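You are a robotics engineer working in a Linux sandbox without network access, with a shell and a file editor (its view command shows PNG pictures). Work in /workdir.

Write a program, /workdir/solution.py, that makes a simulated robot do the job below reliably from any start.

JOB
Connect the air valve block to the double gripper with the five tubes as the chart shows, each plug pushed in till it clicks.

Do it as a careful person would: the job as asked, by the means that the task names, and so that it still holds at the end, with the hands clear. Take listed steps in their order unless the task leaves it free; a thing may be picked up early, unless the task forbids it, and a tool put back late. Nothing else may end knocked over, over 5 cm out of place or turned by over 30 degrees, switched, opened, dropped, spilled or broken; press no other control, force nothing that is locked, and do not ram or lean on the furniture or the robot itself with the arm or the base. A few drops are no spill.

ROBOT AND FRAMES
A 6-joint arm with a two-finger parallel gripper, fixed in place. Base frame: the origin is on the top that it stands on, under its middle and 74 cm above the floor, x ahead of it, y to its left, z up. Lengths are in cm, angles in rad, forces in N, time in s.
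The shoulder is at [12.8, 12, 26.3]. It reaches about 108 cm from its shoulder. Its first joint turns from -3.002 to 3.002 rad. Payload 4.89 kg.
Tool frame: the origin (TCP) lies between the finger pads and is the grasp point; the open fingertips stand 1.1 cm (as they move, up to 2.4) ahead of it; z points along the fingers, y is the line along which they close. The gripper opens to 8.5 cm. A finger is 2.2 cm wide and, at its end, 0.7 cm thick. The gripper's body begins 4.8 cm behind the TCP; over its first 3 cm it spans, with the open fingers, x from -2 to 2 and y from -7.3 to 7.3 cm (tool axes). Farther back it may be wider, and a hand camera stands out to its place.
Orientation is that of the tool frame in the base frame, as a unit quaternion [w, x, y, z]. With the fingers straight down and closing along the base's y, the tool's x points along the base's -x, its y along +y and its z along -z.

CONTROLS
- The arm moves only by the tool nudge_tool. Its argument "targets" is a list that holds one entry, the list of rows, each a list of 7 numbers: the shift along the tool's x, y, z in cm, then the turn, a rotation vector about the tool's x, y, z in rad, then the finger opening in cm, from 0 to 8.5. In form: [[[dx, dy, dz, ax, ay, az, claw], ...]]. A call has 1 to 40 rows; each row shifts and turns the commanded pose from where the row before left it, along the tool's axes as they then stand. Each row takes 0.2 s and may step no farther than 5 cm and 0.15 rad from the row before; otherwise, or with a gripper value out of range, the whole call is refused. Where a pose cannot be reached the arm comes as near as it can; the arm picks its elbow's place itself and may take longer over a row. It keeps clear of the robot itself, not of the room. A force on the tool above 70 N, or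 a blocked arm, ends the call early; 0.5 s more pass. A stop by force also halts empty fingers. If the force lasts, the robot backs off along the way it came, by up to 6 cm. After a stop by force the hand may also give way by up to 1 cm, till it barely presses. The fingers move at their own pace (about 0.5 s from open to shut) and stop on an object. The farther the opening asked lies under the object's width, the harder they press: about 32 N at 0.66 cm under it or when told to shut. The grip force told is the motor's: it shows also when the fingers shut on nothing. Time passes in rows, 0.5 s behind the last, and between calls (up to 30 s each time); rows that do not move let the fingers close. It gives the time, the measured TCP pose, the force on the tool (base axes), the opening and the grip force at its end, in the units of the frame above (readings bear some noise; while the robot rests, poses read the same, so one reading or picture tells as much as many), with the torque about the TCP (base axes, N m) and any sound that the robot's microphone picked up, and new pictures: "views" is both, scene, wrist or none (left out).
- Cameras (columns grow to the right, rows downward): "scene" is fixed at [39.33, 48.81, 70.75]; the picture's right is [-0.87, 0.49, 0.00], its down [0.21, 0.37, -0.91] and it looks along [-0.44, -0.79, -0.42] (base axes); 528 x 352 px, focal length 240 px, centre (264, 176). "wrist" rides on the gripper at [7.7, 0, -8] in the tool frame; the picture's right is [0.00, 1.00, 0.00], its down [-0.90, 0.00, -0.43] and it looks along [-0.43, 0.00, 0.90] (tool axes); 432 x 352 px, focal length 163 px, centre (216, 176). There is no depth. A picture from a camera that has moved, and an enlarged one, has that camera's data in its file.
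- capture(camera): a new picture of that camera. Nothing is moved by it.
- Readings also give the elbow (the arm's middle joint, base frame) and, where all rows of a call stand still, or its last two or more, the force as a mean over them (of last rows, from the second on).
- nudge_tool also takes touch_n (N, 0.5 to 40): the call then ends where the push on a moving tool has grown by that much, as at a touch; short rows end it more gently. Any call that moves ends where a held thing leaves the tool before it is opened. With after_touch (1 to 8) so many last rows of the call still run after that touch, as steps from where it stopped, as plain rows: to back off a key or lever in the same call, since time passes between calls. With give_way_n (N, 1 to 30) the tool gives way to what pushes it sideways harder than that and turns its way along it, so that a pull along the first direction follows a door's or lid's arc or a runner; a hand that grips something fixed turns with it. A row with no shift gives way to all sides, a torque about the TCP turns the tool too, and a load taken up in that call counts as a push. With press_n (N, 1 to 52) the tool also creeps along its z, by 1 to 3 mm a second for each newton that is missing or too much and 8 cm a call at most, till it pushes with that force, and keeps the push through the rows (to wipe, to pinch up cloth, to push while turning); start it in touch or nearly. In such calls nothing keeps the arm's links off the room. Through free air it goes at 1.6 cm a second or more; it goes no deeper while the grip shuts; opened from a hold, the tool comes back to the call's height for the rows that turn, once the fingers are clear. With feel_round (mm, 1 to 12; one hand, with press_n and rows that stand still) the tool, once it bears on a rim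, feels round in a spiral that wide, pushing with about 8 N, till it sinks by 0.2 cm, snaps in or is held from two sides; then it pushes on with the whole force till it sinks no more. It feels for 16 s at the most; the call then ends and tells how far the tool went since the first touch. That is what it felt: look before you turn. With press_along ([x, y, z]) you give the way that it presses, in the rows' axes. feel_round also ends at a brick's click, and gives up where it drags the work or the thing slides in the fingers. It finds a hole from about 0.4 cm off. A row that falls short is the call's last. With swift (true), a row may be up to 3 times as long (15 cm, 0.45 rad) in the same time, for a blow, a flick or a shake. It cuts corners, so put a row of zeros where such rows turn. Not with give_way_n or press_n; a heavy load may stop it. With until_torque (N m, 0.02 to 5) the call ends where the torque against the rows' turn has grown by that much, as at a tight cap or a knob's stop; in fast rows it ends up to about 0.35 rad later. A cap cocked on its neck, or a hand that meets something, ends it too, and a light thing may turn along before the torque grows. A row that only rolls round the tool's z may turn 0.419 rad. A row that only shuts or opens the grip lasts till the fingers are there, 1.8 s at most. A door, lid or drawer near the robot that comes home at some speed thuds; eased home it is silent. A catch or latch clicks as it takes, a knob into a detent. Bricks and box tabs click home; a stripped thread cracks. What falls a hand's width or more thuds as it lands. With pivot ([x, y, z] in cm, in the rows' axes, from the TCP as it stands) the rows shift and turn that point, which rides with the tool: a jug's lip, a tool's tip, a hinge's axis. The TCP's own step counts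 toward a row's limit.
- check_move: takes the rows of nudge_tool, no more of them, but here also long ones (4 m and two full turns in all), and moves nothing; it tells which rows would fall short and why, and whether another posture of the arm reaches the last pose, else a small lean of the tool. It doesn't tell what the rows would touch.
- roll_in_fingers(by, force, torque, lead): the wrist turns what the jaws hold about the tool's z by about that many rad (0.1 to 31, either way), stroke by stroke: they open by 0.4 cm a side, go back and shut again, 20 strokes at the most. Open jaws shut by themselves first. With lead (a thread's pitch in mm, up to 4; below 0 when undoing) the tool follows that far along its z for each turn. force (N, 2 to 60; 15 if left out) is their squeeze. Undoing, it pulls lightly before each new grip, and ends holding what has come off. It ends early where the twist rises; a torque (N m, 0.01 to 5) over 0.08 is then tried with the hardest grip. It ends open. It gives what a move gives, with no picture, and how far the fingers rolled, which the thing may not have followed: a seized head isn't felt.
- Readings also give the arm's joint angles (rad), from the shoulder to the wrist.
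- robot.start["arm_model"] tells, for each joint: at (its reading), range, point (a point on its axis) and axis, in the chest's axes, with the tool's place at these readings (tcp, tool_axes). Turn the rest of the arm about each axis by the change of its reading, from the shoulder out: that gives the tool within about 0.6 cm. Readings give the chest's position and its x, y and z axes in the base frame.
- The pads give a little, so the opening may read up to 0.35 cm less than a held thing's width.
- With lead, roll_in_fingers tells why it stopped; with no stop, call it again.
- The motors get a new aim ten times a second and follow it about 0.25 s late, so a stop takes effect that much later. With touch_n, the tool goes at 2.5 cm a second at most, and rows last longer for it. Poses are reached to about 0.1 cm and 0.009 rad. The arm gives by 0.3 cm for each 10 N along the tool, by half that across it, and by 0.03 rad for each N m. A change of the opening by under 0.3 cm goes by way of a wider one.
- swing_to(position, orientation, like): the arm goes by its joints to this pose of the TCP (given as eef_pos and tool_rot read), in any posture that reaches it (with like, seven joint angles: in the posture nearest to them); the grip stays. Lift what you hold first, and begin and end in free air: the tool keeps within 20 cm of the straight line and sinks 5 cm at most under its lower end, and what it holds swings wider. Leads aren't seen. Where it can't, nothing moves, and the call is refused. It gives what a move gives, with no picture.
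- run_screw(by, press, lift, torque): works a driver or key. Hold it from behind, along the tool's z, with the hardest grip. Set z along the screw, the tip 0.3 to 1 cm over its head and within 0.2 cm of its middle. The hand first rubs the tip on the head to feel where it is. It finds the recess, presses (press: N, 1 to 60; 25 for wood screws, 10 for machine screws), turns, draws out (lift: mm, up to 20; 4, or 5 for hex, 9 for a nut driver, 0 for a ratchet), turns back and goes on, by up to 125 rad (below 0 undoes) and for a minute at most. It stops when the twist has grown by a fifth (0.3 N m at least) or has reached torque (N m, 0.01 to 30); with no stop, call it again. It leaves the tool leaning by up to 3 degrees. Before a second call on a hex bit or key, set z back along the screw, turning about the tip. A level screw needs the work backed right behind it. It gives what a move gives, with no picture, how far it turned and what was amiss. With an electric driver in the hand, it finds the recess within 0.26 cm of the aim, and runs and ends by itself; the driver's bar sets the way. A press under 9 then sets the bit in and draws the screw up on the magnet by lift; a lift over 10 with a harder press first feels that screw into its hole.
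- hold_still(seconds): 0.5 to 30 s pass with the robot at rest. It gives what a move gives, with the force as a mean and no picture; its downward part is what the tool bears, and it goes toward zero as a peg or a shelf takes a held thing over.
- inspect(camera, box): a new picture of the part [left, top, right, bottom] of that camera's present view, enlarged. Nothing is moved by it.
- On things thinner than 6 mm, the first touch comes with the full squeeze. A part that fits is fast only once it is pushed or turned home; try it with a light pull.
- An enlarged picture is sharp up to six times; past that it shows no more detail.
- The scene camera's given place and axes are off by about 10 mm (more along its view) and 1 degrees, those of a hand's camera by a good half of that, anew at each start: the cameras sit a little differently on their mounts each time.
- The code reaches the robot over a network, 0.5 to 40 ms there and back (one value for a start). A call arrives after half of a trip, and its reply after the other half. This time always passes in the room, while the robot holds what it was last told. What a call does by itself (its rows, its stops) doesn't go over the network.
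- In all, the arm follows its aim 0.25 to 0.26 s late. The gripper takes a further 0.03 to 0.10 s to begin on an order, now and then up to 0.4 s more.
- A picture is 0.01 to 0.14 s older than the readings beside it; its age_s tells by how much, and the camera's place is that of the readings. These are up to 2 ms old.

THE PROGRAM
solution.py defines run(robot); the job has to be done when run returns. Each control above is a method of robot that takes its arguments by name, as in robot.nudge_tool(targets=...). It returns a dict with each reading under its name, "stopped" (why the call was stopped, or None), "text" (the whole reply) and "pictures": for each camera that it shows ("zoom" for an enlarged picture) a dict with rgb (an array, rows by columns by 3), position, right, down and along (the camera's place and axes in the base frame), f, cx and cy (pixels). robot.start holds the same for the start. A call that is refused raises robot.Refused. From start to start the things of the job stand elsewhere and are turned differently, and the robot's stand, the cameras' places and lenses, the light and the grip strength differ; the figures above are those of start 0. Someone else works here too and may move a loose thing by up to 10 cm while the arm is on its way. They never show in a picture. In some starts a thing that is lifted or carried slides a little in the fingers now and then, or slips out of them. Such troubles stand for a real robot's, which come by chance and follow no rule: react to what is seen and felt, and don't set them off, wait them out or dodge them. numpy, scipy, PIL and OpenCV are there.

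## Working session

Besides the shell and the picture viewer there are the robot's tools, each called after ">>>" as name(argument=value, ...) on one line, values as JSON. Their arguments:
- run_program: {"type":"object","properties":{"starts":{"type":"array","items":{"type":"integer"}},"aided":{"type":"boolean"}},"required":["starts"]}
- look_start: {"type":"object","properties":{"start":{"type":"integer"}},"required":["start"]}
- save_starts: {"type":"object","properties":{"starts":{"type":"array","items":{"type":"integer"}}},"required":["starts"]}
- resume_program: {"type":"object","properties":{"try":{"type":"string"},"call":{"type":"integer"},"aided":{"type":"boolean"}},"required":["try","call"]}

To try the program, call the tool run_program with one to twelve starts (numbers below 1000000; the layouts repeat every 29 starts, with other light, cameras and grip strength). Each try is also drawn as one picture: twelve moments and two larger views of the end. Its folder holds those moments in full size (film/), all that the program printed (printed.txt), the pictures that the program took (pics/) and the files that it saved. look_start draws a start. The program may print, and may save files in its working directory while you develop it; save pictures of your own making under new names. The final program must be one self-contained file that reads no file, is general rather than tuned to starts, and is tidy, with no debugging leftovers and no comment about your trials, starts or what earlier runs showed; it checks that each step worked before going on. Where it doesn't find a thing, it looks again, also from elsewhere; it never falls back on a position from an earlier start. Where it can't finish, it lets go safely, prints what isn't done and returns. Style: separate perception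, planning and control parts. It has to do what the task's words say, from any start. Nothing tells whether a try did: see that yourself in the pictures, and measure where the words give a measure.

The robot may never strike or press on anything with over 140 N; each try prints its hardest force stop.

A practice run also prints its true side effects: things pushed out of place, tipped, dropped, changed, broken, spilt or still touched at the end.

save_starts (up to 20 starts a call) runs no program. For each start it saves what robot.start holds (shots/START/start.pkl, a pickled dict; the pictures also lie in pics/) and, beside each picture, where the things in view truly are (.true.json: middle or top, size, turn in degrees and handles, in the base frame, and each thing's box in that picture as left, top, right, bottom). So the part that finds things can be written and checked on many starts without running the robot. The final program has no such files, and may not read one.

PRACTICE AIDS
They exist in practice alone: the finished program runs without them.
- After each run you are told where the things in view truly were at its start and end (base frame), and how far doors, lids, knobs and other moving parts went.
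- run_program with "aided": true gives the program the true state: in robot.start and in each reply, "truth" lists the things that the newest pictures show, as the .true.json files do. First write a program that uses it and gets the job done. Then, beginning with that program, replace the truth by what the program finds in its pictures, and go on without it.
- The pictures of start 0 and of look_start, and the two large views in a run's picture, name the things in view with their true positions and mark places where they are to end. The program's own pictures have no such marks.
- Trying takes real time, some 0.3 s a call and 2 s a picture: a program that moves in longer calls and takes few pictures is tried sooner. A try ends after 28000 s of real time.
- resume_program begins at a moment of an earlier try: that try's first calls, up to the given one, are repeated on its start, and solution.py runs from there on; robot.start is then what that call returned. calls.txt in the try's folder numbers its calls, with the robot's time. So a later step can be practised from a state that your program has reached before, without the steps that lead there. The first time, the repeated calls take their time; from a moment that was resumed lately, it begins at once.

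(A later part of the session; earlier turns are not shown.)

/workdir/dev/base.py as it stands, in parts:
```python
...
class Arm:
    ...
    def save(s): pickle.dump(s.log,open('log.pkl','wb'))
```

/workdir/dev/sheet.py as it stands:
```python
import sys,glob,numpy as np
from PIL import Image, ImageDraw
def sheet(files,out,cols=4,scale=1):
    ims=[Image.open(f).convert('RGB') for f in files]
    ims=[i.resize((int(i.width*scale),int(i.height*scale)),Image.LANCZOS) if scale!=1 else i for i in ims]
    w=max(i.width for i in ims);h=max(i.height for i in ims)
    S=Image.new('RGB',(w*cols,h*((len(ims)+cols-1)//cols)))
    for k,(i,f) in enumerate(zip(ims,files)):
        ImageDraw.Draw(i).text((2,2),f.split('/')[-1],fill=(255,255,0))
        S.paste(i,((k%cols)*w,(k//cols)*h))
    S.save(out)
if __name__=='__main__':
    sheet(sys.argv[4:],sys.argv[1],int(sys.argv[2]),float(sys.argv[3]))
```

View /workdir/pics/a.png

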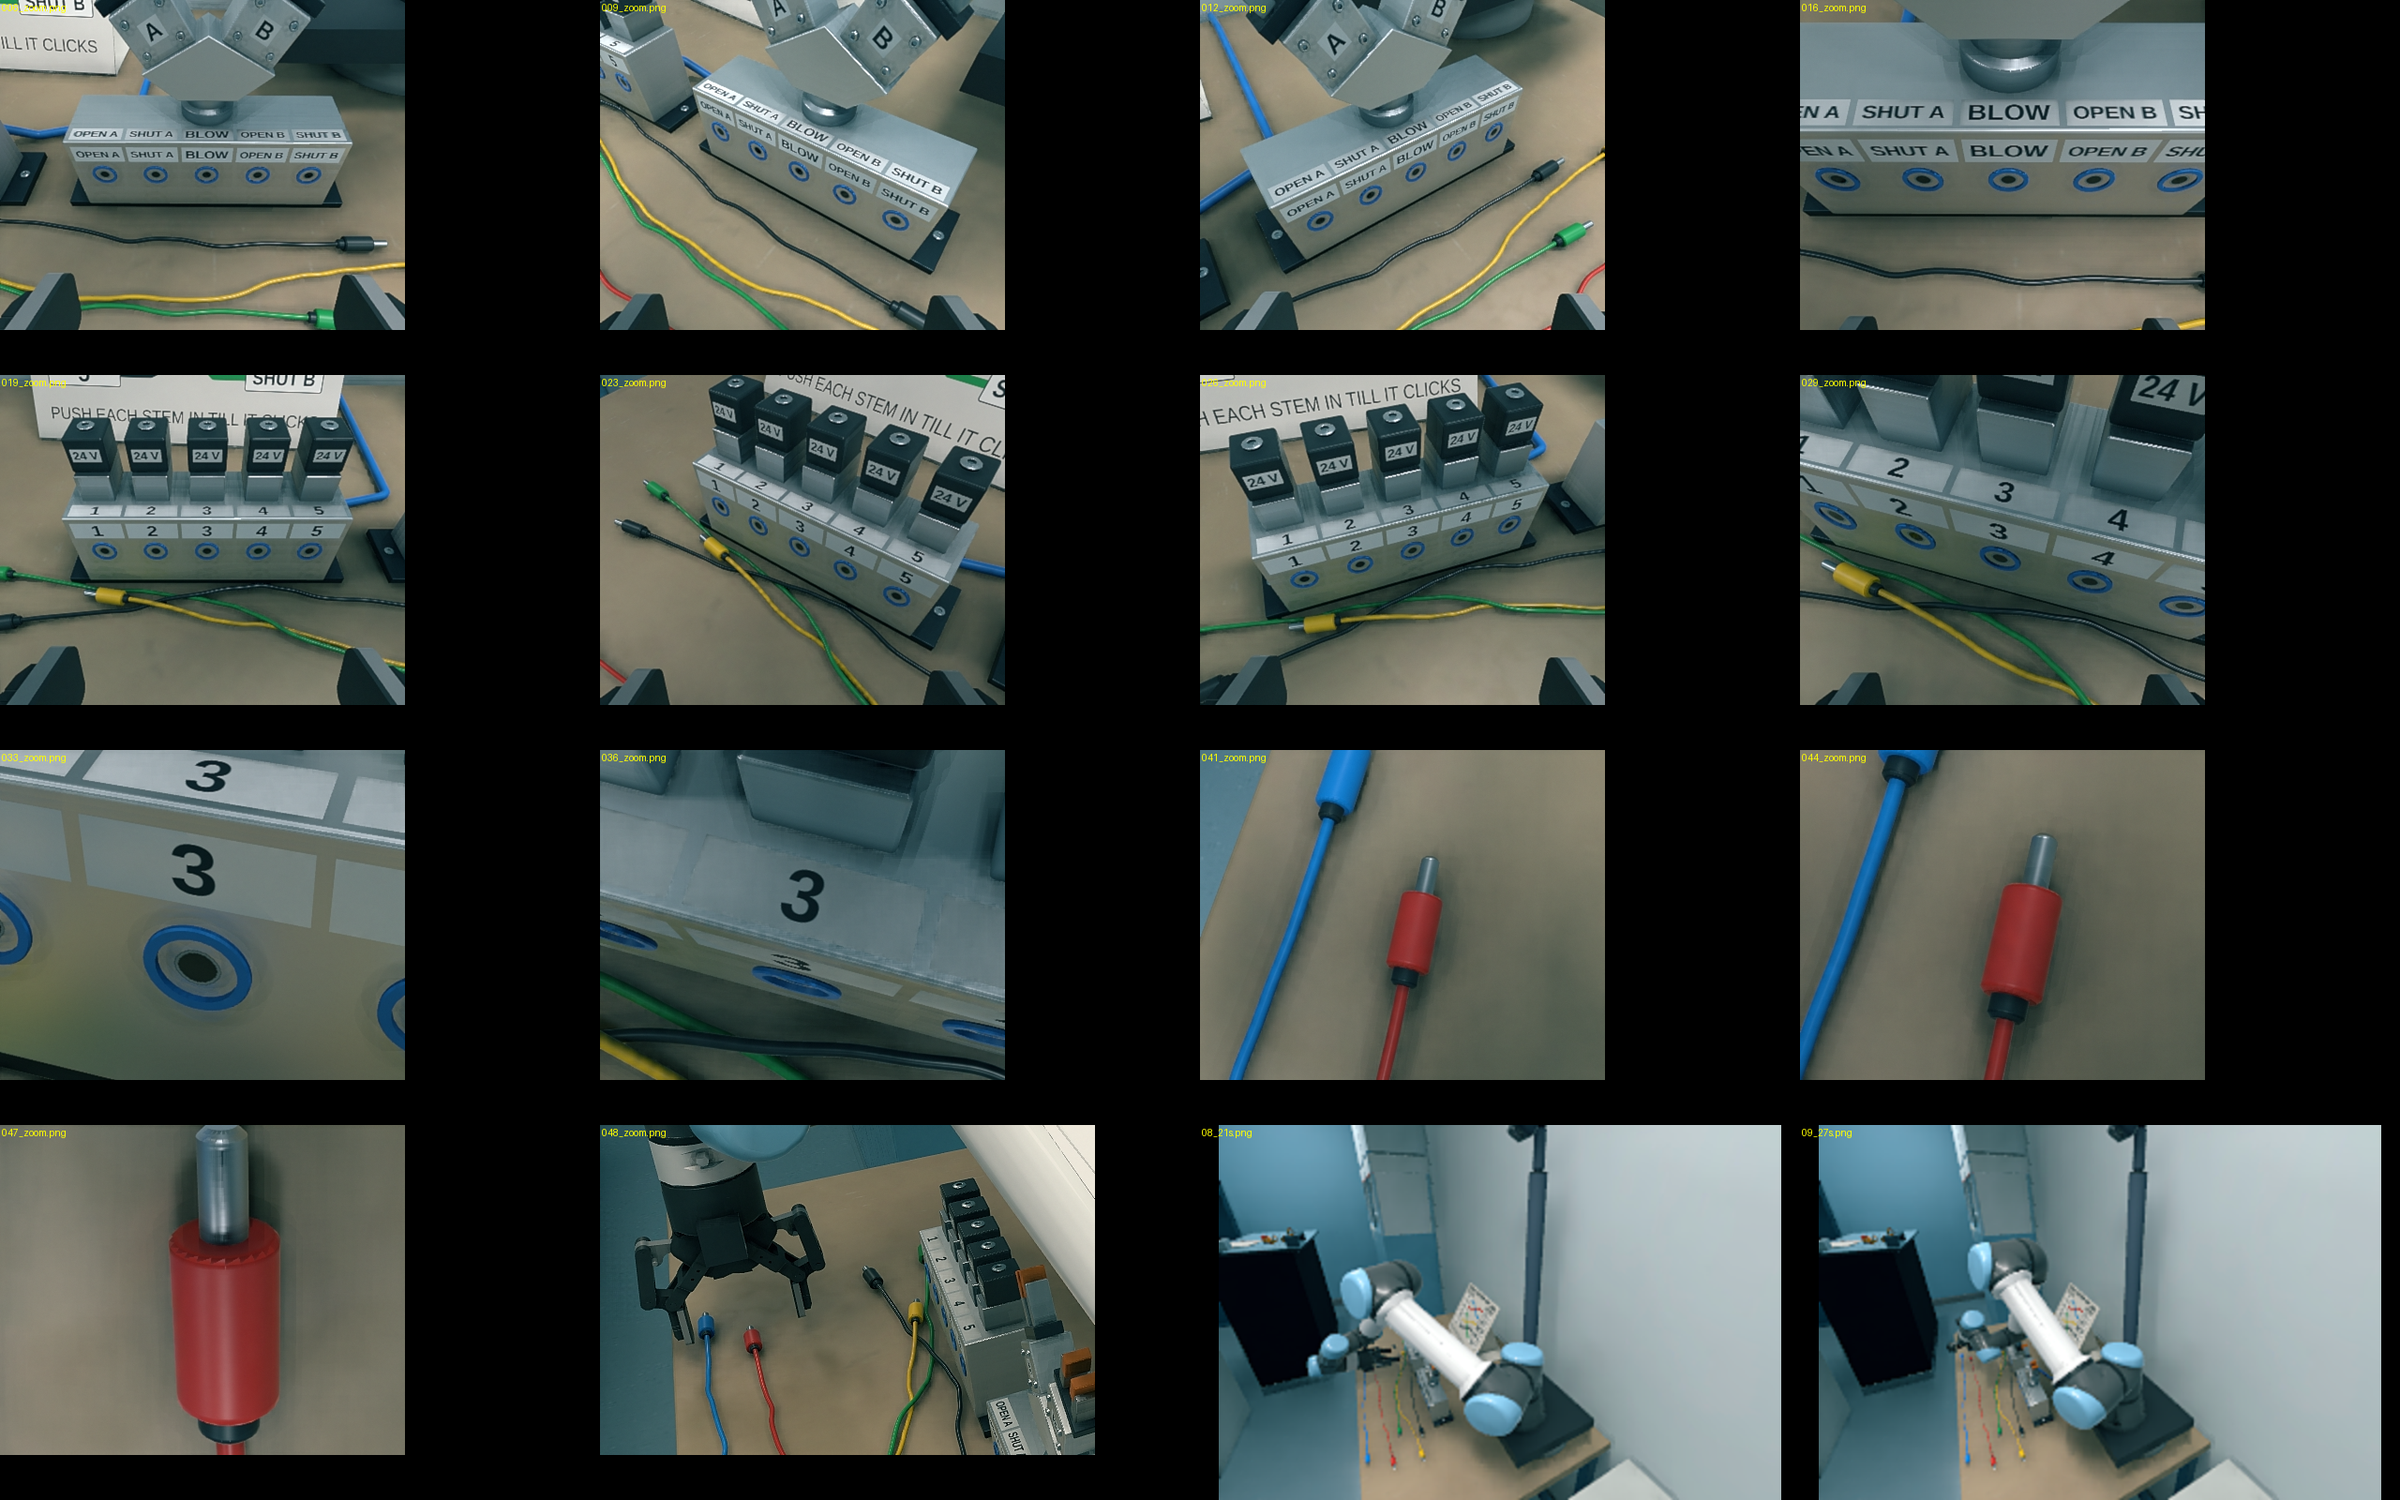

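```bash
cd /workdir; cat > dev/t2.py <<'EOF'
import pickle,numpy as np,cv2
from scipy.spatial.transform import Rotation as Rot
from scipy.optimize import least_squares
L=pickle.load(open('runs/003_start0/log.pkl','rb'))+pickle.load(open('runs/004_start0/log.pkl','rb'))
def rings(rgb):
    f=cv2.GaussianBlur(rgb.astype(np.float32),(0,0),.7)
    b=(f[...,2]-f[...,0])/(f.sum(2)+30)
    m=(b>0.16).astype(np.uint8)
    g=f.mean(2)
    cs,h=cv2.findContours(m,cv2.RETR_CCOMP,cv2.CHAIN_APPROX_NONE)
    out=[]
    for i,c in enumerate(cs):
        if h[0][i][3]>=0 and len(c)>30:
            p=cs[h[0][i][3]]
            e1=cv2.fitEllipse(c);e2=cv2.fitEllipse(p)
            if np.hypot(e1[0][0]-e2[0][0],e1[0][1]-e2[0][1])<2.0 and max(e2[1])<1.9*max(e1[1]):
                M=np.zeros(m.shape,np.uint8);cv2.ellipse(M,(e1[0],(e1[1][0]*.7,e1[1][1]*.7),e1[2]),1,-1)
                v=g[M>0];lo,hi=np.percentile(v,[5,80])
                w=np.clip((lo*.3+hi*.7-g)/(hi-lo)/.4,0,1)*M
                yy,xx=np.indices(m.shape)
                out.append((np.array([(w*xx).sum(),(w*yy).sum()])/w.sum()+.5,(np.array(e1[0])+e2[0])/2+0.5,max(e1[1]),max(e2[1]),np.sqrt(w.sum()/(e2[1][0]*e2[1][1]*np.pi/4))))
    return out
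obs=[]
ys=np.r_[-29.3+4.2*np.arange(-2,3),-59.3+4.2*np.arange(-2,3)]
for k,(p,R,w,o) in enumerate(L):
    for c,P in o['pictures'].items():
        if c!='zoom' or P['rgb'].shape[1]!=432:continue
        C=np.c_[P['right'],P['down'],P['along']]
        for uv,uv2,a,b,rr in rings(P['rgb']):
            d=C@np.array([(uv[0]-P['cx'])/P['f'],(uv[1]-P['cy'])/P['f'],1])
            t=(29.0-P['position'][0])/d[0]
            X=P['position']+t*d
            if abs(X[2]-4)>2.5: continue
            obs.append((k,P,C,uv,np.argmin(abs(ys-X[1])),uv2,rr,b))
def res(x):
    out=[]
    for k,P,C,uv,j,uv2,rr,b in obs:
        X=x[8+3*j:11+3*j]
        q=Rot.from_rotvec(x[3:6]).as_matrix().T@(C.T@(X-P['position'])-x[:3])
        n=q[:2]/q[2];n=n*(1+FR*x[6]+FR*x[7]*(n@n))
        out+=list((n*P['f']+[P['cx'],P['cy']]-uv)*163/P['f'])
    return np.r_[out,x[:3]*.01,x[3:8]*.1]
x0=np.r_[np.zeros(8),np.ravel([[29,y,4] for y in ys])]
for FR in (1,0):
    s=least_squares(res,x0,loss='soft_l1',f_scale=.1)
    print(len(obs),s.x[:8].round(4));print(s.x[8:].reshape(-1,3).round(3));print(np.std(s.fun))
    print(np.sqrt(np.diag(np.linalg.inv(s.jac.T@s.jac)))[:11]*np.std(s.fun))
r=s.fun[:2*len(obs)].reshape(-1,2)
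for k in sorted(set(o[0] for o in obs)):
    I=[i for i,o in enumerate(obs) if o[0]==k];print(k,len(I),r[I].mean(0).round(3),r[I].std(0).round(3),np.mean([obs[i][6] for i in I]).round(3),np.mean([obs[i][5]-obs[i][3] for i in I],0).round(2))
np.save('dev/cal0.npy',s.x)
# nominal mount
A=[]
for p,R,w,o in L:
    P=list(o['pictures'].values())[0]
    if P['rgb'].shape[1]==432: A.append(np.r_[R.T@(P['position']-p),Rot.from_matrix(R.T@np.c_[P['right'],P['down'],P['along']]).as_matrix()[:,2]])
print(np.median(A,0),np.std(A,0))
EOF
python3 dev/t2.py
```

```text
54 [-1.4570e-01  9.4100e-02  1.4269e+00  5.4000e-03 -6.9000e-03 -4.3000e-03
  1.2000e-03  7.9000e-03]
[[ 29.449 -37.403   4.717]
 [ 29.477 -33.186   4.77 ]
 [ 29.474 -28.991   4.775]
 [ 29.445 -24.792   4.721]
 [ 29.446 -20.596   4.706]
 [ 29.474 -67.399   4.734]
 [ 29.476 -63.2     4.749]
 [ 29.456 -59.      4.722]
 [ 29.458 -54.792   4.719]
 [ 29.445 -50.596   4.711]]
0.08258068065894282
[0.00801677 0.01049258 0.03629324 0.00051263 0.00038601 0.00058979
 0.00131034 0.00406572 0.01691985 0.01442573 0.02404968]
54 [-0.1465  0.0914  1.4917  0.0052 -0.0068 -0.0046  0.     -0.    ]
[[ 29.455 -37.399   4.717]
 [ 29.482 -33.18    4.763]
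 [ 29.478 -28.993   4.767]
 [ 29.446 -24.798   4.714]
 [ 29.447 -20.6     4.709]
 [ 29.48  -67.393   4.737]
 [ 29.477 -63.195   4.739]
 [ 29.457 -58.999   4.713]
 [ 29.458 -54.797   4.71 ]
 [ 29.464 -50.616   4.741]]
0.08566862041407924
[8.49320363e-03 1.11490677e-02 3.03569188e-02 5.45362480e-04
 4.06242314e-04 7.07740839e-04 8.56686204e-01 8.56686204e-01
 1.73090518e-02 1.44250779e-02 2.53004855e-02]
4 4 [-0.074  0.135] [0.029 0.015] 0.333 [ 0.07 -0.28]
6 2 [ 0.046 -0.136] [0.002 0.004] 0.36 [0.09 0.18]
10 4 [-0.054 -0.021] [0.047 0.016] 0.339 [-0.01 -0.22]
12 2 [0.105 0.014] [0.043 0.014] 0.368 [-0.01  0.17]
20 5 [ 0.077 -0.032] [0.016 0.019] 0.344 [0.02 0.16]
22 6 [-0.    -0.006] [0.049 0.053] 0.35 [-0.27  0.16]
24 5 [0.081 0.05 ] [0.086 0.072] 0.342 [0.27 0.19]
26 5 [-0.087  0.012] [0.071 0.013] 0.343 [0.05 0.28]
28 5 [-0.029 -0.239] [0.029 0.038] 0.34 [0.06 0.1 ]
30 5 [-0.045  0.01 ] [0.041 0.018] 0.347 [-0.15  0.15]
32 5 [0.031 0.048] [0.054 0.034] 0.332 [0.14 0.25]
34 5 [ 0.043 -0.008] [0.038 0.027] 0.335 [-0.36  0.31]
36 1 [-0.055  0.198] [0. 0.] 0.348 [-0.14  0.44]
[ 7.65991250e+00  1.90787758e-03 -7.94086027e+00 -4.30214569e-01
  8.61017548e-05  9.02724785e-01] [0.03605454 0.02173625 0.02222584 0.00102511 0.00146826 0.00048833]
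```

```bash
cd /workdir; cat > dev/t3.py <<'EOF'
import pickle,numpy as np,cv2
from scipy.spatial.transform import Rotation as Rot
L=pickle.load(open('runs/003_start0/log.pkl','rb'))+pickle.load(open('runs/004_start0/log.pkl','rb'))
x=np.load('dev/cal0.npy')
def cam(k):
    P=list(L[k][3]['pictures'].values())[0];C=np.c_[P['right'],P['down'],P['along']]
    return P,P['position']+C@x[:3],C@Rot.from_rotvec(x[3:6]).as_matrix()
def rect(k,o,u,v,nu,nv,s=14):
    P,p,C=cam(k)
    U,V=np.meshgrid(np.arange(nu*s)/s,np.arange(nv*s)/s)
    q=(np.array(o)+U[...,None]*u+V[...,None]*v-p)@C
    im=cv2.remap(P['rgb'],(q[...,0]/q[...,2]*P['f']+P['cx']-.5).astype('f4'),(q[...,1]/q[...,2]*P['f']+P['cy']-.5).astype('f4'),cv2.INTER_CUBIC)
    for i in range(0,nu,2): im[:,i*s,:]=im[:,i*s,:]*.6+(80 if i%10==0 else 30)
    for i in range(0,nv,2): im[i*s]=im[i*s]*.6+(80 if i%10==0 else 30)
    return im
if __name__=='__main__':
    for k in range(18,len(L)): P,p,C=cam(k); print(k,p.round(1),P['f'],end='; ')
    e=np.eye(3)
    ims=[rect(19,[29.46,-49,30],e[1],-e[2],40,30),rect(19,[26,-49,30],e[1],-e[2],40,30),rect(28,[29.46,-79,30],e[1],-e[2],40,30),
     rect(2-1,[10,-49,8],e[1],e[0],40,30),rect(20,[10,-49,8],e[1],e[0],40,30),rect(0,[10,-49,20],e[1],e[0],40,30)]
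    cv2.imwrite('pics/a.png',np.vstack([np.hstack(ims[:3]),np.hstack(ims[3:])])[...,::-1])
EOF
python3 dev/t3.py
```

```text
18 [ 43.1 -42.3  44.2] 163.1; 19 [ 46.8 -29.3  23.2] 163.1; 20 [ 46.8 -29.3  23.2] 326.3; 21 [ 43.8 -19.9  23.3] 163.1; 22 [ 43.8 -19.9  23.3] 326.3; 23 [ 43.3 -38.1  23.6] 163.1; 24 [ 43.3 -38.1  23.6] 326.3; 25 [ 37.7 -29.1  17.8] 163.1; 26 [ 37.7 -29.1  17.8] 326.3; 27 [ 46.7 -59.1  23.2] 163.1; 28 [ 46.7 -59.1  23.2] 326.3; 29 [ 43.6 -50.   23.3] 163.1; 30 [ 43.6 -50.   23.3] 326.3; 31 [ 43.6 -64.   23.5] 163.1; 32 [ 43.5 -63.9  23.5] 326.3; 33 [ 35.8 -56.7  17.4] 163.1; 34 [ 35.8 -56.7  17.4] 326.3; 35 [ 40.3 -55.3  16.3] 163.1; 36 [ 40.3 -55.3  16.3] 978.8; 37 [ 31.2 -58.   18. ] 163.1; 38 [ 31.2 -58.   18. ] 652.5; 39 [ 46.  -65.7  19.7] 163.1; 40 [ 46.  -65.7  19.7] 652.5; 41 [ 46.  -65.2  20.3] 163.1; 42 [ 46.  -65.2  20.3] 978.8; 43 [ 45.5 -76.   10.6] 163.1; 44 [ 45.5 -76.   10.6] 978.8; 45 [38.8 47.6 70. ] 1407.0; 
```

View /workdir/pics/a.png

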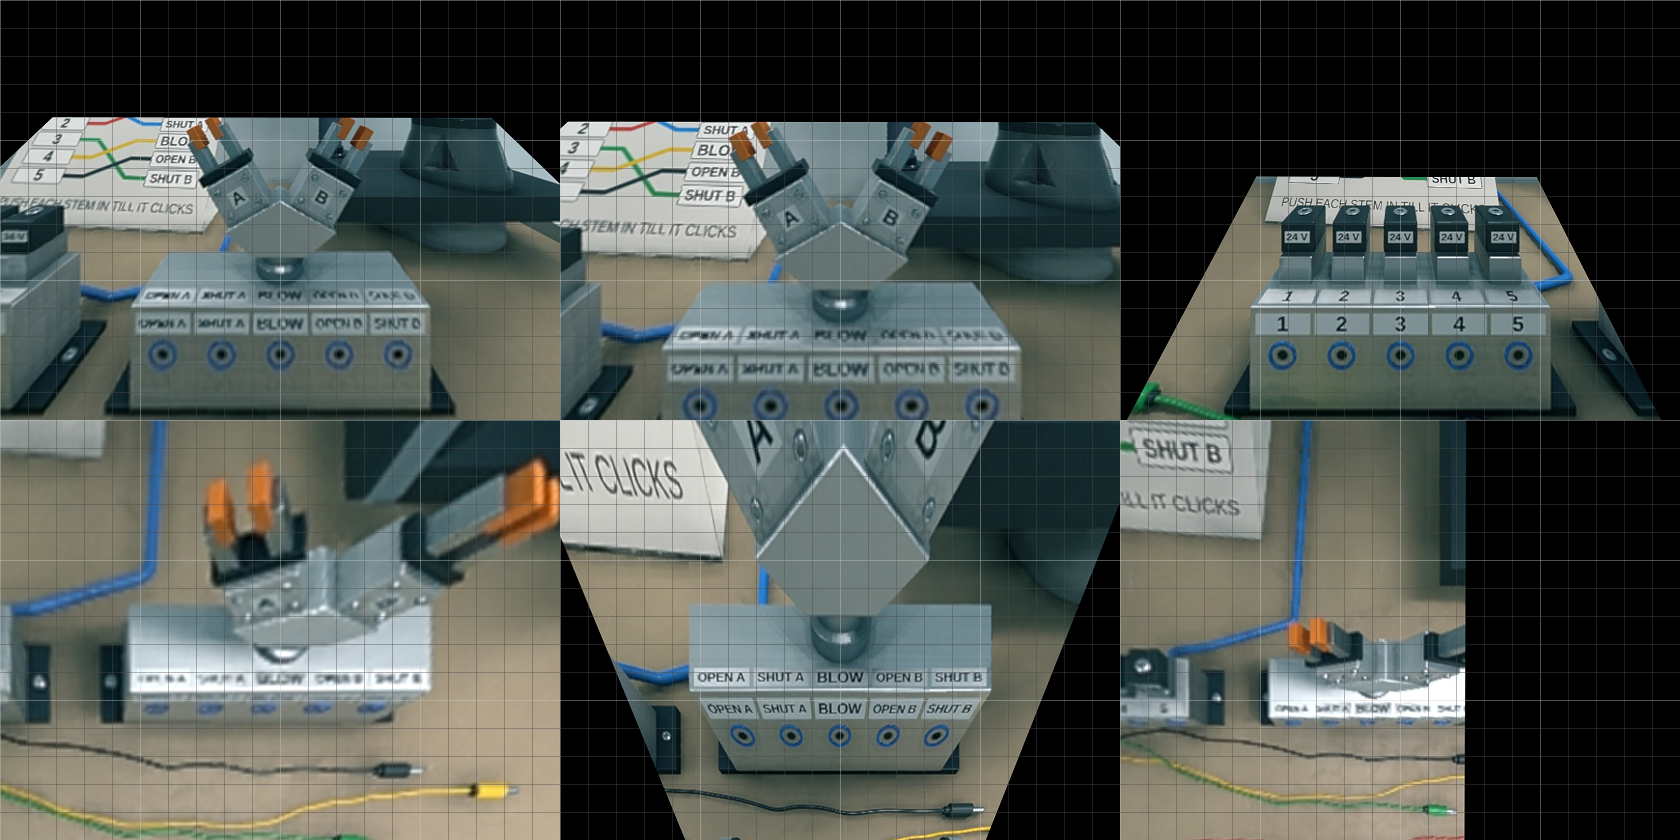

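```bash
cd /workdir; cat > dev/t4.py <<'EOF'
import sys;sys.path.insert(0,'dev')
from t3 import *
e=np.eye(3)
def rect2(k,o,u,v,nu,nv,s):
    P,p,C=cam(k)
    U,V=np.meshgrid(np.arange(int(nu*s))/s,np.arange(int(nv*s))/s)
    q=(np.array(o)+U[...,None]*u+V[...,None]*v-p)@C
    return cv2.remap(P['rgb'],(q[...,0]/q[...,2]*P['f']+P['cx']-.5).astype('f4'),(q[...,1]/q[...,2]*P['f']+P['cy']-.5).astype('f4'),cv2.INTER_CUBIC)
for name,ks,y0,z0,w,h in (('Vbody',(20,22,24),-32,15,6,4),('Aplate',(19,21,23),-34,17,4,4),('jaws',(19,21,23),-37,22,5,4),('valve',(28,30,32),-64,13,10,3)):
    b=[]
    for xx in np.arange(25,29.6,.25):
        I=[rect2(k,[xx,y0,z0],e[1],-e[2],w,h,10).astype(float).ravel() for k in ks]
        b.append((round(np.corrcoef(I).mean(),3),xx))
    print(name,sorted(b)[-3:])
ims=[]
for k in (42,44):
    im=rect2(k,[43.7,-73.4,.7],e[0],e[1],3,6,100)
    im[::50,:30]=255;im[::100,:60]=255;im[::10,:10]=255;im[:20,::10]=255
    ims.append(im)
cv2.imwrite('pics/a.png',np.hstack(ims)[...,::-1])
EOF
python3 dev/t4.py
```

```text
Vbody [(np.float64(0.601), np.float64(26.75)), (np.float64(0.705), np.float64(27.25)), (np.float64(0.757), np.float64(27.0))]
Aplate [(np.float64(0.633), np.float64(26.5)), (np.float64(0.713), np.float64(26.75)), (np.float64(0.744), np.float64(27.0))]
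jaws [(np.float64(0.55), np.float64(25.5)), (np.float64(0.554), np.float64(25.75)), (np.float64(0.558), np.float64(26.0))]
valve [(np.float64(0.696), np.float64(26.75)), (np.float64(0.696), np.float64(27.25)), (np.float64(0.754), np.float64(27.0))]
```

View /workdir/pics/a.png

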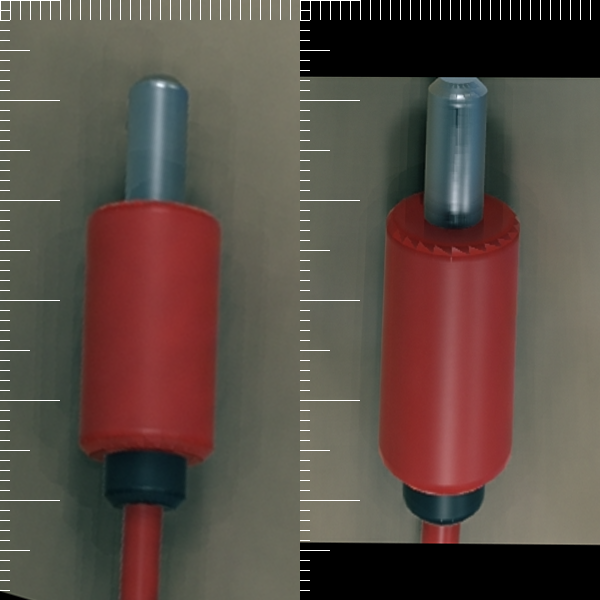

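```bash
cd /workdir; cat > dev/base.py <<'EOF'
import numpy as np, cv2, pickle
from scipy.spatial.transform import Rotation as Rot
def qmat(q): return Rot.from_quat([q[1],q[2],q[3],q[0]]).as_matrix()
R0=np.diag([-1.,1,-1])
def tool(yaw,lean=0.):
    return Rot.from_euler('z',yaw).as_matrix()@R0@Rot.from_euler('y',lean).as_matrix()
STD=('clock','eef_pos','tool_rot','force','mean force','torque','grip_width','grasp_force','joint angles','elbow','joints allow','chest')
class Arm:
    def __init__(s,robot):
        s.r=robot; s.take(robot.start); s.p=s.mp.copy(); s.R=s.mR.copy(); s.claw=8.5; s.log=[]
    def take(s,o):
        s.o=o; s.mp=np.array(o['eef_pos'],float); s.mR=qmat(o['tool_rot']); return o
    def rows(s,p,R,claw,step=4.,turn=.13):
        rv=Rot.from_matrix(s.R.T@R).as_rotvec()
        n=max(1,int(np.ceil(max(np.linalg.norm(p-s.p)/step,np.linalg.norm(rv)/turn))))
        out=[];Rc=s.R.copy();d=(p-s.p)/n;dR=Rot.from_rotvec(rv/n).as_matrix()
        for i in range(n):
            out.append([*map(float,Rc.T@d),*map(float,rv/n),float(claw)]);Rc=Rc@dR
        return out
    def go(s,p=None,R=None,claw=None,step=4.,turn=.13,still=0,**k):
        p=s.p if p is None else np.array(p,float);R=s.R if R is None else R;claw=s.claw if claw is None else claw
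        rows=s.rows(p,R,claw,step,turn)+[[0,0,0,0,0,0,claw]]*still
        for i in range(0,len(rows),40):
            o=s.take(s.r.nudge_tool(targets=[rows[i:i+40]],**k))
        s.p=p;s.R=R;s.claw=claw
        extra=[l for l in o['text'].split('\n') if not l.startswith(STD) and not l.startswith('truth')]
        print('go',np.round(p,2),'err',np.round(s.mp-p,2),np.round(Rot.from_matrix(s.mR@R.T).as_rotvec(),3),'F',o.get('mean force',o['force']),'w',o['grip_width'],o['grasp_force'],extra)
        if o['stopped'] or 'short' in o['text']: s.p=s.mp.copy();s.R=s.mR.copy()
        return o
    def shot(s,box=None,cam='wrist'):
        o=s.r.capture(camera=cam) if box is None else s.r.inspect(camera=cam,box=box)
        s.log.append((s.mp.copy(),s.mR.copy(),s.o['grip_width'],o)); return o
    def save(s): pickle.dump(s.log,open('log.pkl','wb'))
def plugs(o,name): return [(t['centre'],t['yaw'],t['tilt']) for t in o['truth'] if t['name']==name+' tube plug']
EOF
cat dev/base.py > solution.py; cat >> solution.py <<'EOF'
Z=np.array([0,0,1.])
def one(a,centre,ang,lean,port):
    d=np.array([np.cos(ang),np.sin(ang),0]);front=np.array(centre)+d*.85
    yaw=ang-np.pi if lean>0 else ang-2*np.pi
    R=tool(yaw,lean);t=abs(lean)
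    low=np.array([-1.1*np.sign(lean),0,2.4])
    fc=R@np.array([1.1*np.sign(lean),0,2.4])@d
    p=front-d*(fc+.2);p[2]=-(R@low)[2]
    a.go(p+Z*14,R,3.0);a.go(p+Z*1.)
    a.shot([170,170,262,245])
    a.go(p-Z*.5,step=.15,touch_n=3)
    a.go(p+Z*.15);a.go(claw=0)
    g=a.mR.T@(front+d*1.3-a.mp);print('tip in tool',g)
    a.shot([170,170,262,245])
    a.go(p+Z*12);o=a.shot([170,170,262,245]);print(plugs(o,'red'),a.mp)
    R=tool(0 if lean>0 else -np.pi,lean)
    X=np.array([1.,0,0]);q=np.array(port)-R@g
    a.go(q+X*5+Z*8,R,step=2);a.go(q+X*4,step=2);o=a.shot([170,170,262,245]);print(plugs(o,'red'),a.mp+a.mR@g)
    a.go(q+X*.6,step=1)
    for i in range(3): a.go(a.p+(q+X*.6-a.mp),still=1)
    a.shot([170,170,262,245])
    for i in range(12):
        o=a.go(a.p-X*.2,still=2)
        if o['mean force'][0]>25:break
    o=a.shot([170,170,262,245]);print(plugs(o,'red'))
    a.go(a.p+X*.3,still=2);a.go(a.p+X*.2,still=2)
    a.go(claw=2.5);a.go(a.p-a.R[:,2]*6);a.shot();a.go(a.p+Z*10+X*5)
def run(robot):
    a=Arm(robot)
    one(a,[43.1,-9,.68],np.radians(92),.7,[29.46,-37.4,4.72])
    a.go([45,-60,20],tool(-np.pi/2,0))
    o=a.shot();print(plugs(o,'red'))
    c,y,_=min(plugs(o,'red'),key=lambda t:t[0][1])
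    one(a,[c[0],c[1],.68],np.radians(((y+90)%180-90)+270),-.2,[29.46,-63.2,4.72])
    a.go([40,-45,30],tool(-np.pi,0));a.shot()
    a.save()
EOF
```

```text
(no output)
```

>>> run_program(starts=[0], aided=true)

```text
start 0: the program ran to its end; ended at 74 s after 72 calls; force stops 0; side effects: none; picture: runs/005_start0/film.png
truly, at the start (base frame, cm): blue air tube middle [49.3, -44.3, 0.3]; blue tube plug middle [49.6, -13.6, 0.7], turned 179.0 degrees; red air tube middle [44.1, -39.7, 0.3]; red tube plug middle [43.1, -9.0, 0.7], turned -178.0 degrees; green air tube middle [34.9, -49.5, 0.3]; green tube plug middle [39.8, -19.5, 0.7], turned 174.0 degrees; yellow air tube middle [35.8, -37.9, 0.3]; yellow tube plug middle [35.3, -7.5, 0.7], turned 0.0 degrees; black air tube middle [32.1, -46.4, 0.4]; black tube plug middle [33.5, -15.8, 0.7], turned 1.0 degrees
truly, at the end (base frame, cm): blue air tube middle [49.6, -44.3, 0.3]; blue tube plug middle [48.9, -75.1, 0.7], turned -3.0 degrees; blue tube plug middle [49.6, -13.6, 0.7], turned -175.0 degrees; red air tube middle [44.0, -45.4, 1.6]; red tube plug middle [31.6, -63.7, 1.5], turned 105.0 degrees; red tube plug middle [30.2, -37.4, 4.8], turned 11.0 degrees; green air tube middle [34.9, -49.5, 0.3]; green tube plug middle [28.4, -79.3, 0.7], turned -7.0 degrees; green tube plug middle [39.8, -19.5, 0.7], turned 174.0 degrees; yellow air tube middle [35.8, -37.9, 0.3]; yellow tube plug middle [31.1, -67.9, 0.7], turned 162.0 degrees; yellow tube plug middle [35.2, -7.5, 0.7], turned 7.0 degrees; black air tube middle [32.1, -46.4, 0.3]; black tube plug middle [33.8, -76.8, 0.7], turned 9.0 degrees; black tube plug middle [33.3, -15.8, 0.7], turned 1.0 degrees
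 0.22 -0.11] [0.003 0.001 0.   ] F [0.0, 0.3, -1.2] w 1.33 32.0 []
[([46.1, -68.7, 12.4], -159.0, 90), ([30.2, -37.4, 4.8], 7.0, 91)] [ 45.7  -67.74  14.46]
go [ 37.54 -63.11  14.79] err [-0.09 -0.01 -0.08] [ 0.    -0.004  0.004] F [0.8, 0.1, -0.1] w 1.33 31.7 []
go [ 36.54 -63.11   6.79] err [-0.14  0.07 -0.1 ] [ 0.001 -0.002  0.006] F [-0.1, -0.4, -0.9] w 1.33 31.7 []
[([35.4, -63.0, 4.6], 90.0, 89), ([30.2, -37.4, 4.8], 9.0, 91)] [ 33.32382811 -63.15149406   4.61851575]
go [ 33.14 -63.11   6.79] err [-0.2  -0.07  0.02] [ 0.003 -0.002  0.006] F [-0.7, 0.2, -1.3] w 1.33 31.7 []
go [ 33.34 -63.03   6.76] err [-0.11 -0.07 -0.  ] [ 0.003 -0.002  0.006] F [0.2, -0.8, -0.4] w 1.33 32.2 []
go [ 33.25 -63.04   6.79] err [-0.2  -0.13 -0.01] [ 0.003 -0.002  0.006] F [-0.2, 0.0, -1.0] w 1.33 31.7 []
go [ 33.34 -62.97   6.8 ] err [-0.21 -0.1  -0.03] [ 0.003 -0.002  0.006] F [0.6, -0.2, 0.0] w 1.33 32.3 []
go [ 33.14 -62.97   6.8 ] err [-0.21 -0.11 -0.07] [ 0.003 -0.002  0.006] F [0.08, 0.28, -0.37] w 1.33 31.9 []
go [ 32.94 -62.97   6.8 ] err [-0.16 -0.02 -0.12] [ 0.003 -0.002  0.006] F [-0.25, 0.15, 0.05] w 1.33 31.4 []
go [ 32.74 -62.97   6.8 ] err [-0.09 -0.06 -0.13] [ 0.003 -0.002  0.006] F [-0.12, -0.22, -0.66] w 1.33 31.6 []
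go [ 32.54 -62.97   6.8 ] err [ 0.03 -0.01 -0.14] [ 0.003 -0.004  0.006] F [1.03, 0.32, -0.56] w 1.33 31.4 []
go [ 32.34 -62.97   6.8 ] err [ 0.2   0.02 -0.11] [-0.001 -0.012  0.008] F [7.96, -1.79, -0.84] w 1.33 31.6 []
go [ 32.14 -62.97   6.8 ] err [ 0.4   0.05 -0.08] [-0.001 -0.016  0.008] F [11.78, -1.19, -0.79] w 1.33 31.9 []
go [ 31.94 -62.97   6.8 ] err [ 0.56  0.04 -0.04] [ 0.001 -0.022  0.008] F [18.95, -0.11, -0.74] w 1.33 31.3 []
go [ 31.74 -62.97   6.8 ] err [ 0.73  0.03 -0.02] [-0.001 -0.028  0.008] F [25.28, -0.9, 0.54] w 1.33 32.0 []
[([31.6, -62.9, 4.7], 89.0, 88), ([30.2, -37.4, 4.8], 11.0, 91)]
go [ 32.04 -62.97   6.8 ] err [ 0.46  0.   -0.04] [ 0.001 -0.018  0.006] F [17.44, 1.14, 0.4] w 1.33 31.4 []
go [ 32.24 -62.97   6.8 ] err [ 0.28 -0.03 -0.07] [ 0.002 -0.012  0.004] F [11.46, 1.9, 1.12] w 1.33 31.9 []
go [ 32.24 -62.97   6.8 ] err [ 0.3  -0.04 -0.07] [ 0.003 -0.014  0.006] F [0.5, -0.05, 0.16] w 2.52 0.0 []
go [ 33.43 -62.97  12.68] err [-0.41 -0.17  0.09] [-0.001 -0.002  0.006] F [-0.2, 0.2, -0.3] w 2.52 0.1 []
go [ 38.43 -62.97  22.68] err [-0.29 -0.28  0.21] [-0.001  0.     0.006] F [-0.3, 0.0, 0.0] w 2.52 0.0 []
go [ 40. -45.  30.] err [-0.21 -0.18  0.02] [-0.002 -0.004  0.008] F [-0.8, 1.2, 0.2] w 2.52 0.0 []
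```

```bash
cd /workdir; head -42 runs/005_start0/printed.txt | cut -c1-230; python3 dev/sheet.py pics/a.png 5 0.8 $(ls runs/005_start0/pics/*.png | grep -v 000_)
```

```text
go [ 43.16 -10.74  16.54] err [ 0.16 -0.06 -0.13] [-0.003 -0.     0.003] F [-0.4, -0.4, 0.2] w 3.0 0.2 []
go [ 43.16 -10.74   3.54] err [ 0.17  0.06 -0.14] [0.002 0.001 0.003] F [-0.1, -0.2, 0.0] w 3.0 0.1 []
go [ 43.16 -10.74   2.04] err [ 0.06 -0.01  0.46] [-0.001 -0.001  0.001] F [0.9, -0.3, 0.1] w 3.0 0.0 ["stopped in row 9: the force on the tool changed by as much as was asked; the commanded pose now lies on the row's line, as far
go [ 43.16 -10.74   2.69] err [-0.01  0.05  0.03] [0. 0. 0.] F [0.1, 0.4, 0.4] w 3.0 0.0 []
go [ 43.16 -10.74   2.69] err [-0.01  0.04  0.03] [0. 0. 0.] F [0.07, 0.11, 0.16] w 1.34 31.4 []
tip in tool [1.63510751 0.01069316 4.03930185]
go [ 43.16 -10.74  14.54] err [-0.14  0.09 -0.  ] [-0.003  0.    -0.001] F [0.4, 0.3, -0.1] w 1.34 32.1 []
[([42.9, -8.9, 12.5], 175.0, 90)] [ 43.02 -10.65  14.54]
go [ 38.31 -37.41  14.76] err [-0.   -0.16  0.17] [ 0.001 -0.002 -0.004] F [0.0, -0.3, 0.3] w 1.34 31.9 []
go [ 37.31 -37.41   6.76] err [-0.12 -0.14  0.11] [ 0.002 -0.002 -0.007] F [0.4, -0.4, 0.3] w 1.34 32.1 []
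[([35.5, -37.5, 4.8], -74.0, 90)] [ 33.34171025 -37.50886308   4.82583169]
go [ 33.91 -37.41   6.76] err [-0.09  0.07  0.04] [ 0.002 -0.002 -0.007] F [-1.5, 0.8, -0.5] w 1.34 31.7 []
go [ 34.01 -37.48   6.71] err [-0.05  0.16  0.06] [ 0.002 -0.002 -0.007] F [0.2, 0.1, 0.4] w 1.34 31.8 []
go [ 33.96 -37.57   6.7 ] err [-0.1   0.1   0.06] [ 0.002 -0.002 -0.007] F [-1.0, 0.6, 0.4] w 1.34 32.0 []
go [ 34.01 -37.51   6.69] err [-0.15  0.05  0.08] [ 0.002 -0.002 -0.007] F [0.1, 0.4, -0.3] w 1.34 31.7 []
go [ 33.81 -37.51   6.69] err [-0.1   0.04  0.16] [ 0.002 -0.002 -0.007] F [0.3, -0.05, 0.12] w 1.34 31.9 []
go [ 33.61 -37.51   6.69] err [-0.14  0.06  0.15] [ 0.002 -0.002 -0.007] F [-0.07, 0.09, -0.17] w 1.34 31.5 []
go [ 33.41 -37.51   6.69] err [-0.08  0.02  0.04] [ 0.002 -0.002 -0.007] F [-0.26, 0.18, -0.31] w 1.34 31.9 []
go [ 33.21 -37.51   6.69] err [-0.09  0.06  0.09] [ 0.002 -0.004 -0.007] F [2.46, 0.47, 1.05] w 1.34 31.4 []
go [ 33.01 -37.51   6.69] err [-0.04  0.05  0.13] [ 0.002 -0.002 -0.007] F [1.98, 1.09, 0.89] w 1.34 32.0 []
go [ 32.81 -37.51   6.69] err [-0.07  0.07  0.12] [ 0.004 -0.004 -0.008] F [2.5, 2.07, 0.92] w 1.34 31.6 []
go [ 32.61 -37.51   6.69] err [-0.04  0.04  0.1 ] [ 0.003 -0.002 -0.01 ] F [3.07, 3.03, 2.78] w 1.34 32.3 []
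go [ 32.41 -37.51   6.69] err [0.08 0.04 0.05] [ 0.001  0.    -0.009] F [5.26, 5.78, 2.81] w 1.34 31.5 []
go [ 32.21 -37.51   6.69] err [0.14 0.06 0.09] [-0.002 -0.007 -0.006] F [9.31, 3.41, 1.9] w 1.34 31.7 []
go [ 32.01 -37.51   6.69] err [0.24 0.07 0.11] [-0.002 -0.012 -0.006] F [12.73, 2.9, -1.47] w 1.34 32.3 []
go [ 31.81 -37.51   6.69] err [0.12 0.07 0.08] [-0.005 -0.007 -0.002] F [9.69, 0.69, 1.78] w 1.34 31.5 ['heard: snap']
go [ 31.61 -37.51   6.69] err [0.27 0.06 0.1 ] [-0.002 -0.013 -0.006] F [14.06, 3.15, 1.8] w 1.34 31.7 []
[([30.2, -37.4, 4.8], 3.0, 91)]
go [ 31.91 -37.51   6.69] err [-0.02  0.07  0.08] [-0.003 -0.004 -0.003] F [5.88, 0.83, 1.1] w 1.34 31.7 []
go [ 32.11 -37.51   6.69] err [-0.21  0.08  0.07] [-0.003 -0.002 -0.001] F [0.38, -0.24, -0.15] w 1.34 31.6 []
go [ 32.11 -37.51   6.69] err [-0.21  0.08  0.07] [-0.003 -0.002 -0.001] F [0.18, 0.22, 0.06] w 2.51 0.1 []
go [ 35.98 -37.51  11.28] err [-0.01  0.01  0.14] [-0.004 -0.002 -0.001] F [-0.7, 0.1, -0.3] w 2.51 0.1 []
go [ 40.98 -37.51  21.28] err [-0.24  0.01  0.1 ] [-0.004 -0.002 -0.001] F [-0.4, -0.7, 0.2] w 2.51 0.1 []
go [ 45. -60.  20.] err [-0.12 -0.13 -0.09] [ 0.004  0.004 -0.006] F [-0.3, -0.6, -0.6] w 2.51 0.1 []
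[([46.2, -68.8, 0.7], -158.0, 90), ([30.2, -37.4, 4.8], 7.0, 91)]
go [ 45.86 -67.96  16.57] err [-0.08  0.03 -0.22] [ 0.001  0.006 -0.004] F [-1.0, -0.6, -0.6] w 2.98 0.2 []
go [ 45.86 -67.96   3.57] err [-0.21 -0.02  0.04] [-0.001  0.005 -0.007] F [0.1, 0.3, 0.1] w 2.98 0.1 []
go [ 45.86 -67.96   2.07] err [-0.17 -0.03  0.46] [-0.001  0.005 -0.007] F [0.3, -0.1, 0.6] w 2.98 0.0 ["stopped in row 9: the force on the tool changed by as much as was asked; the commanded pose now lies on the row's line, as fa
go [ 45.86 -67.96   2.72] err [-0.09  0.02 -0.08] [-0.001  0.003 -0.   ] F [0.3, 0.0, 0.0] w 2.98 0.1 []
go [ 45.86 -67.96   2.72] err [-0.06  0.    0.03] [-0.001  0.003 -0.   ] F [0.02, 0.14, 0.4] w 1.33 31.5 []
tip in tool [-2.60830271  0.09435494  2.63707519]
go [ 45.86 -67.96  14.57] err [-0.16  0.22 -0.11] [0.003 0.001 0.   ] F [0.0, 0.3, -1.2] w 1.33 32.0 []
```

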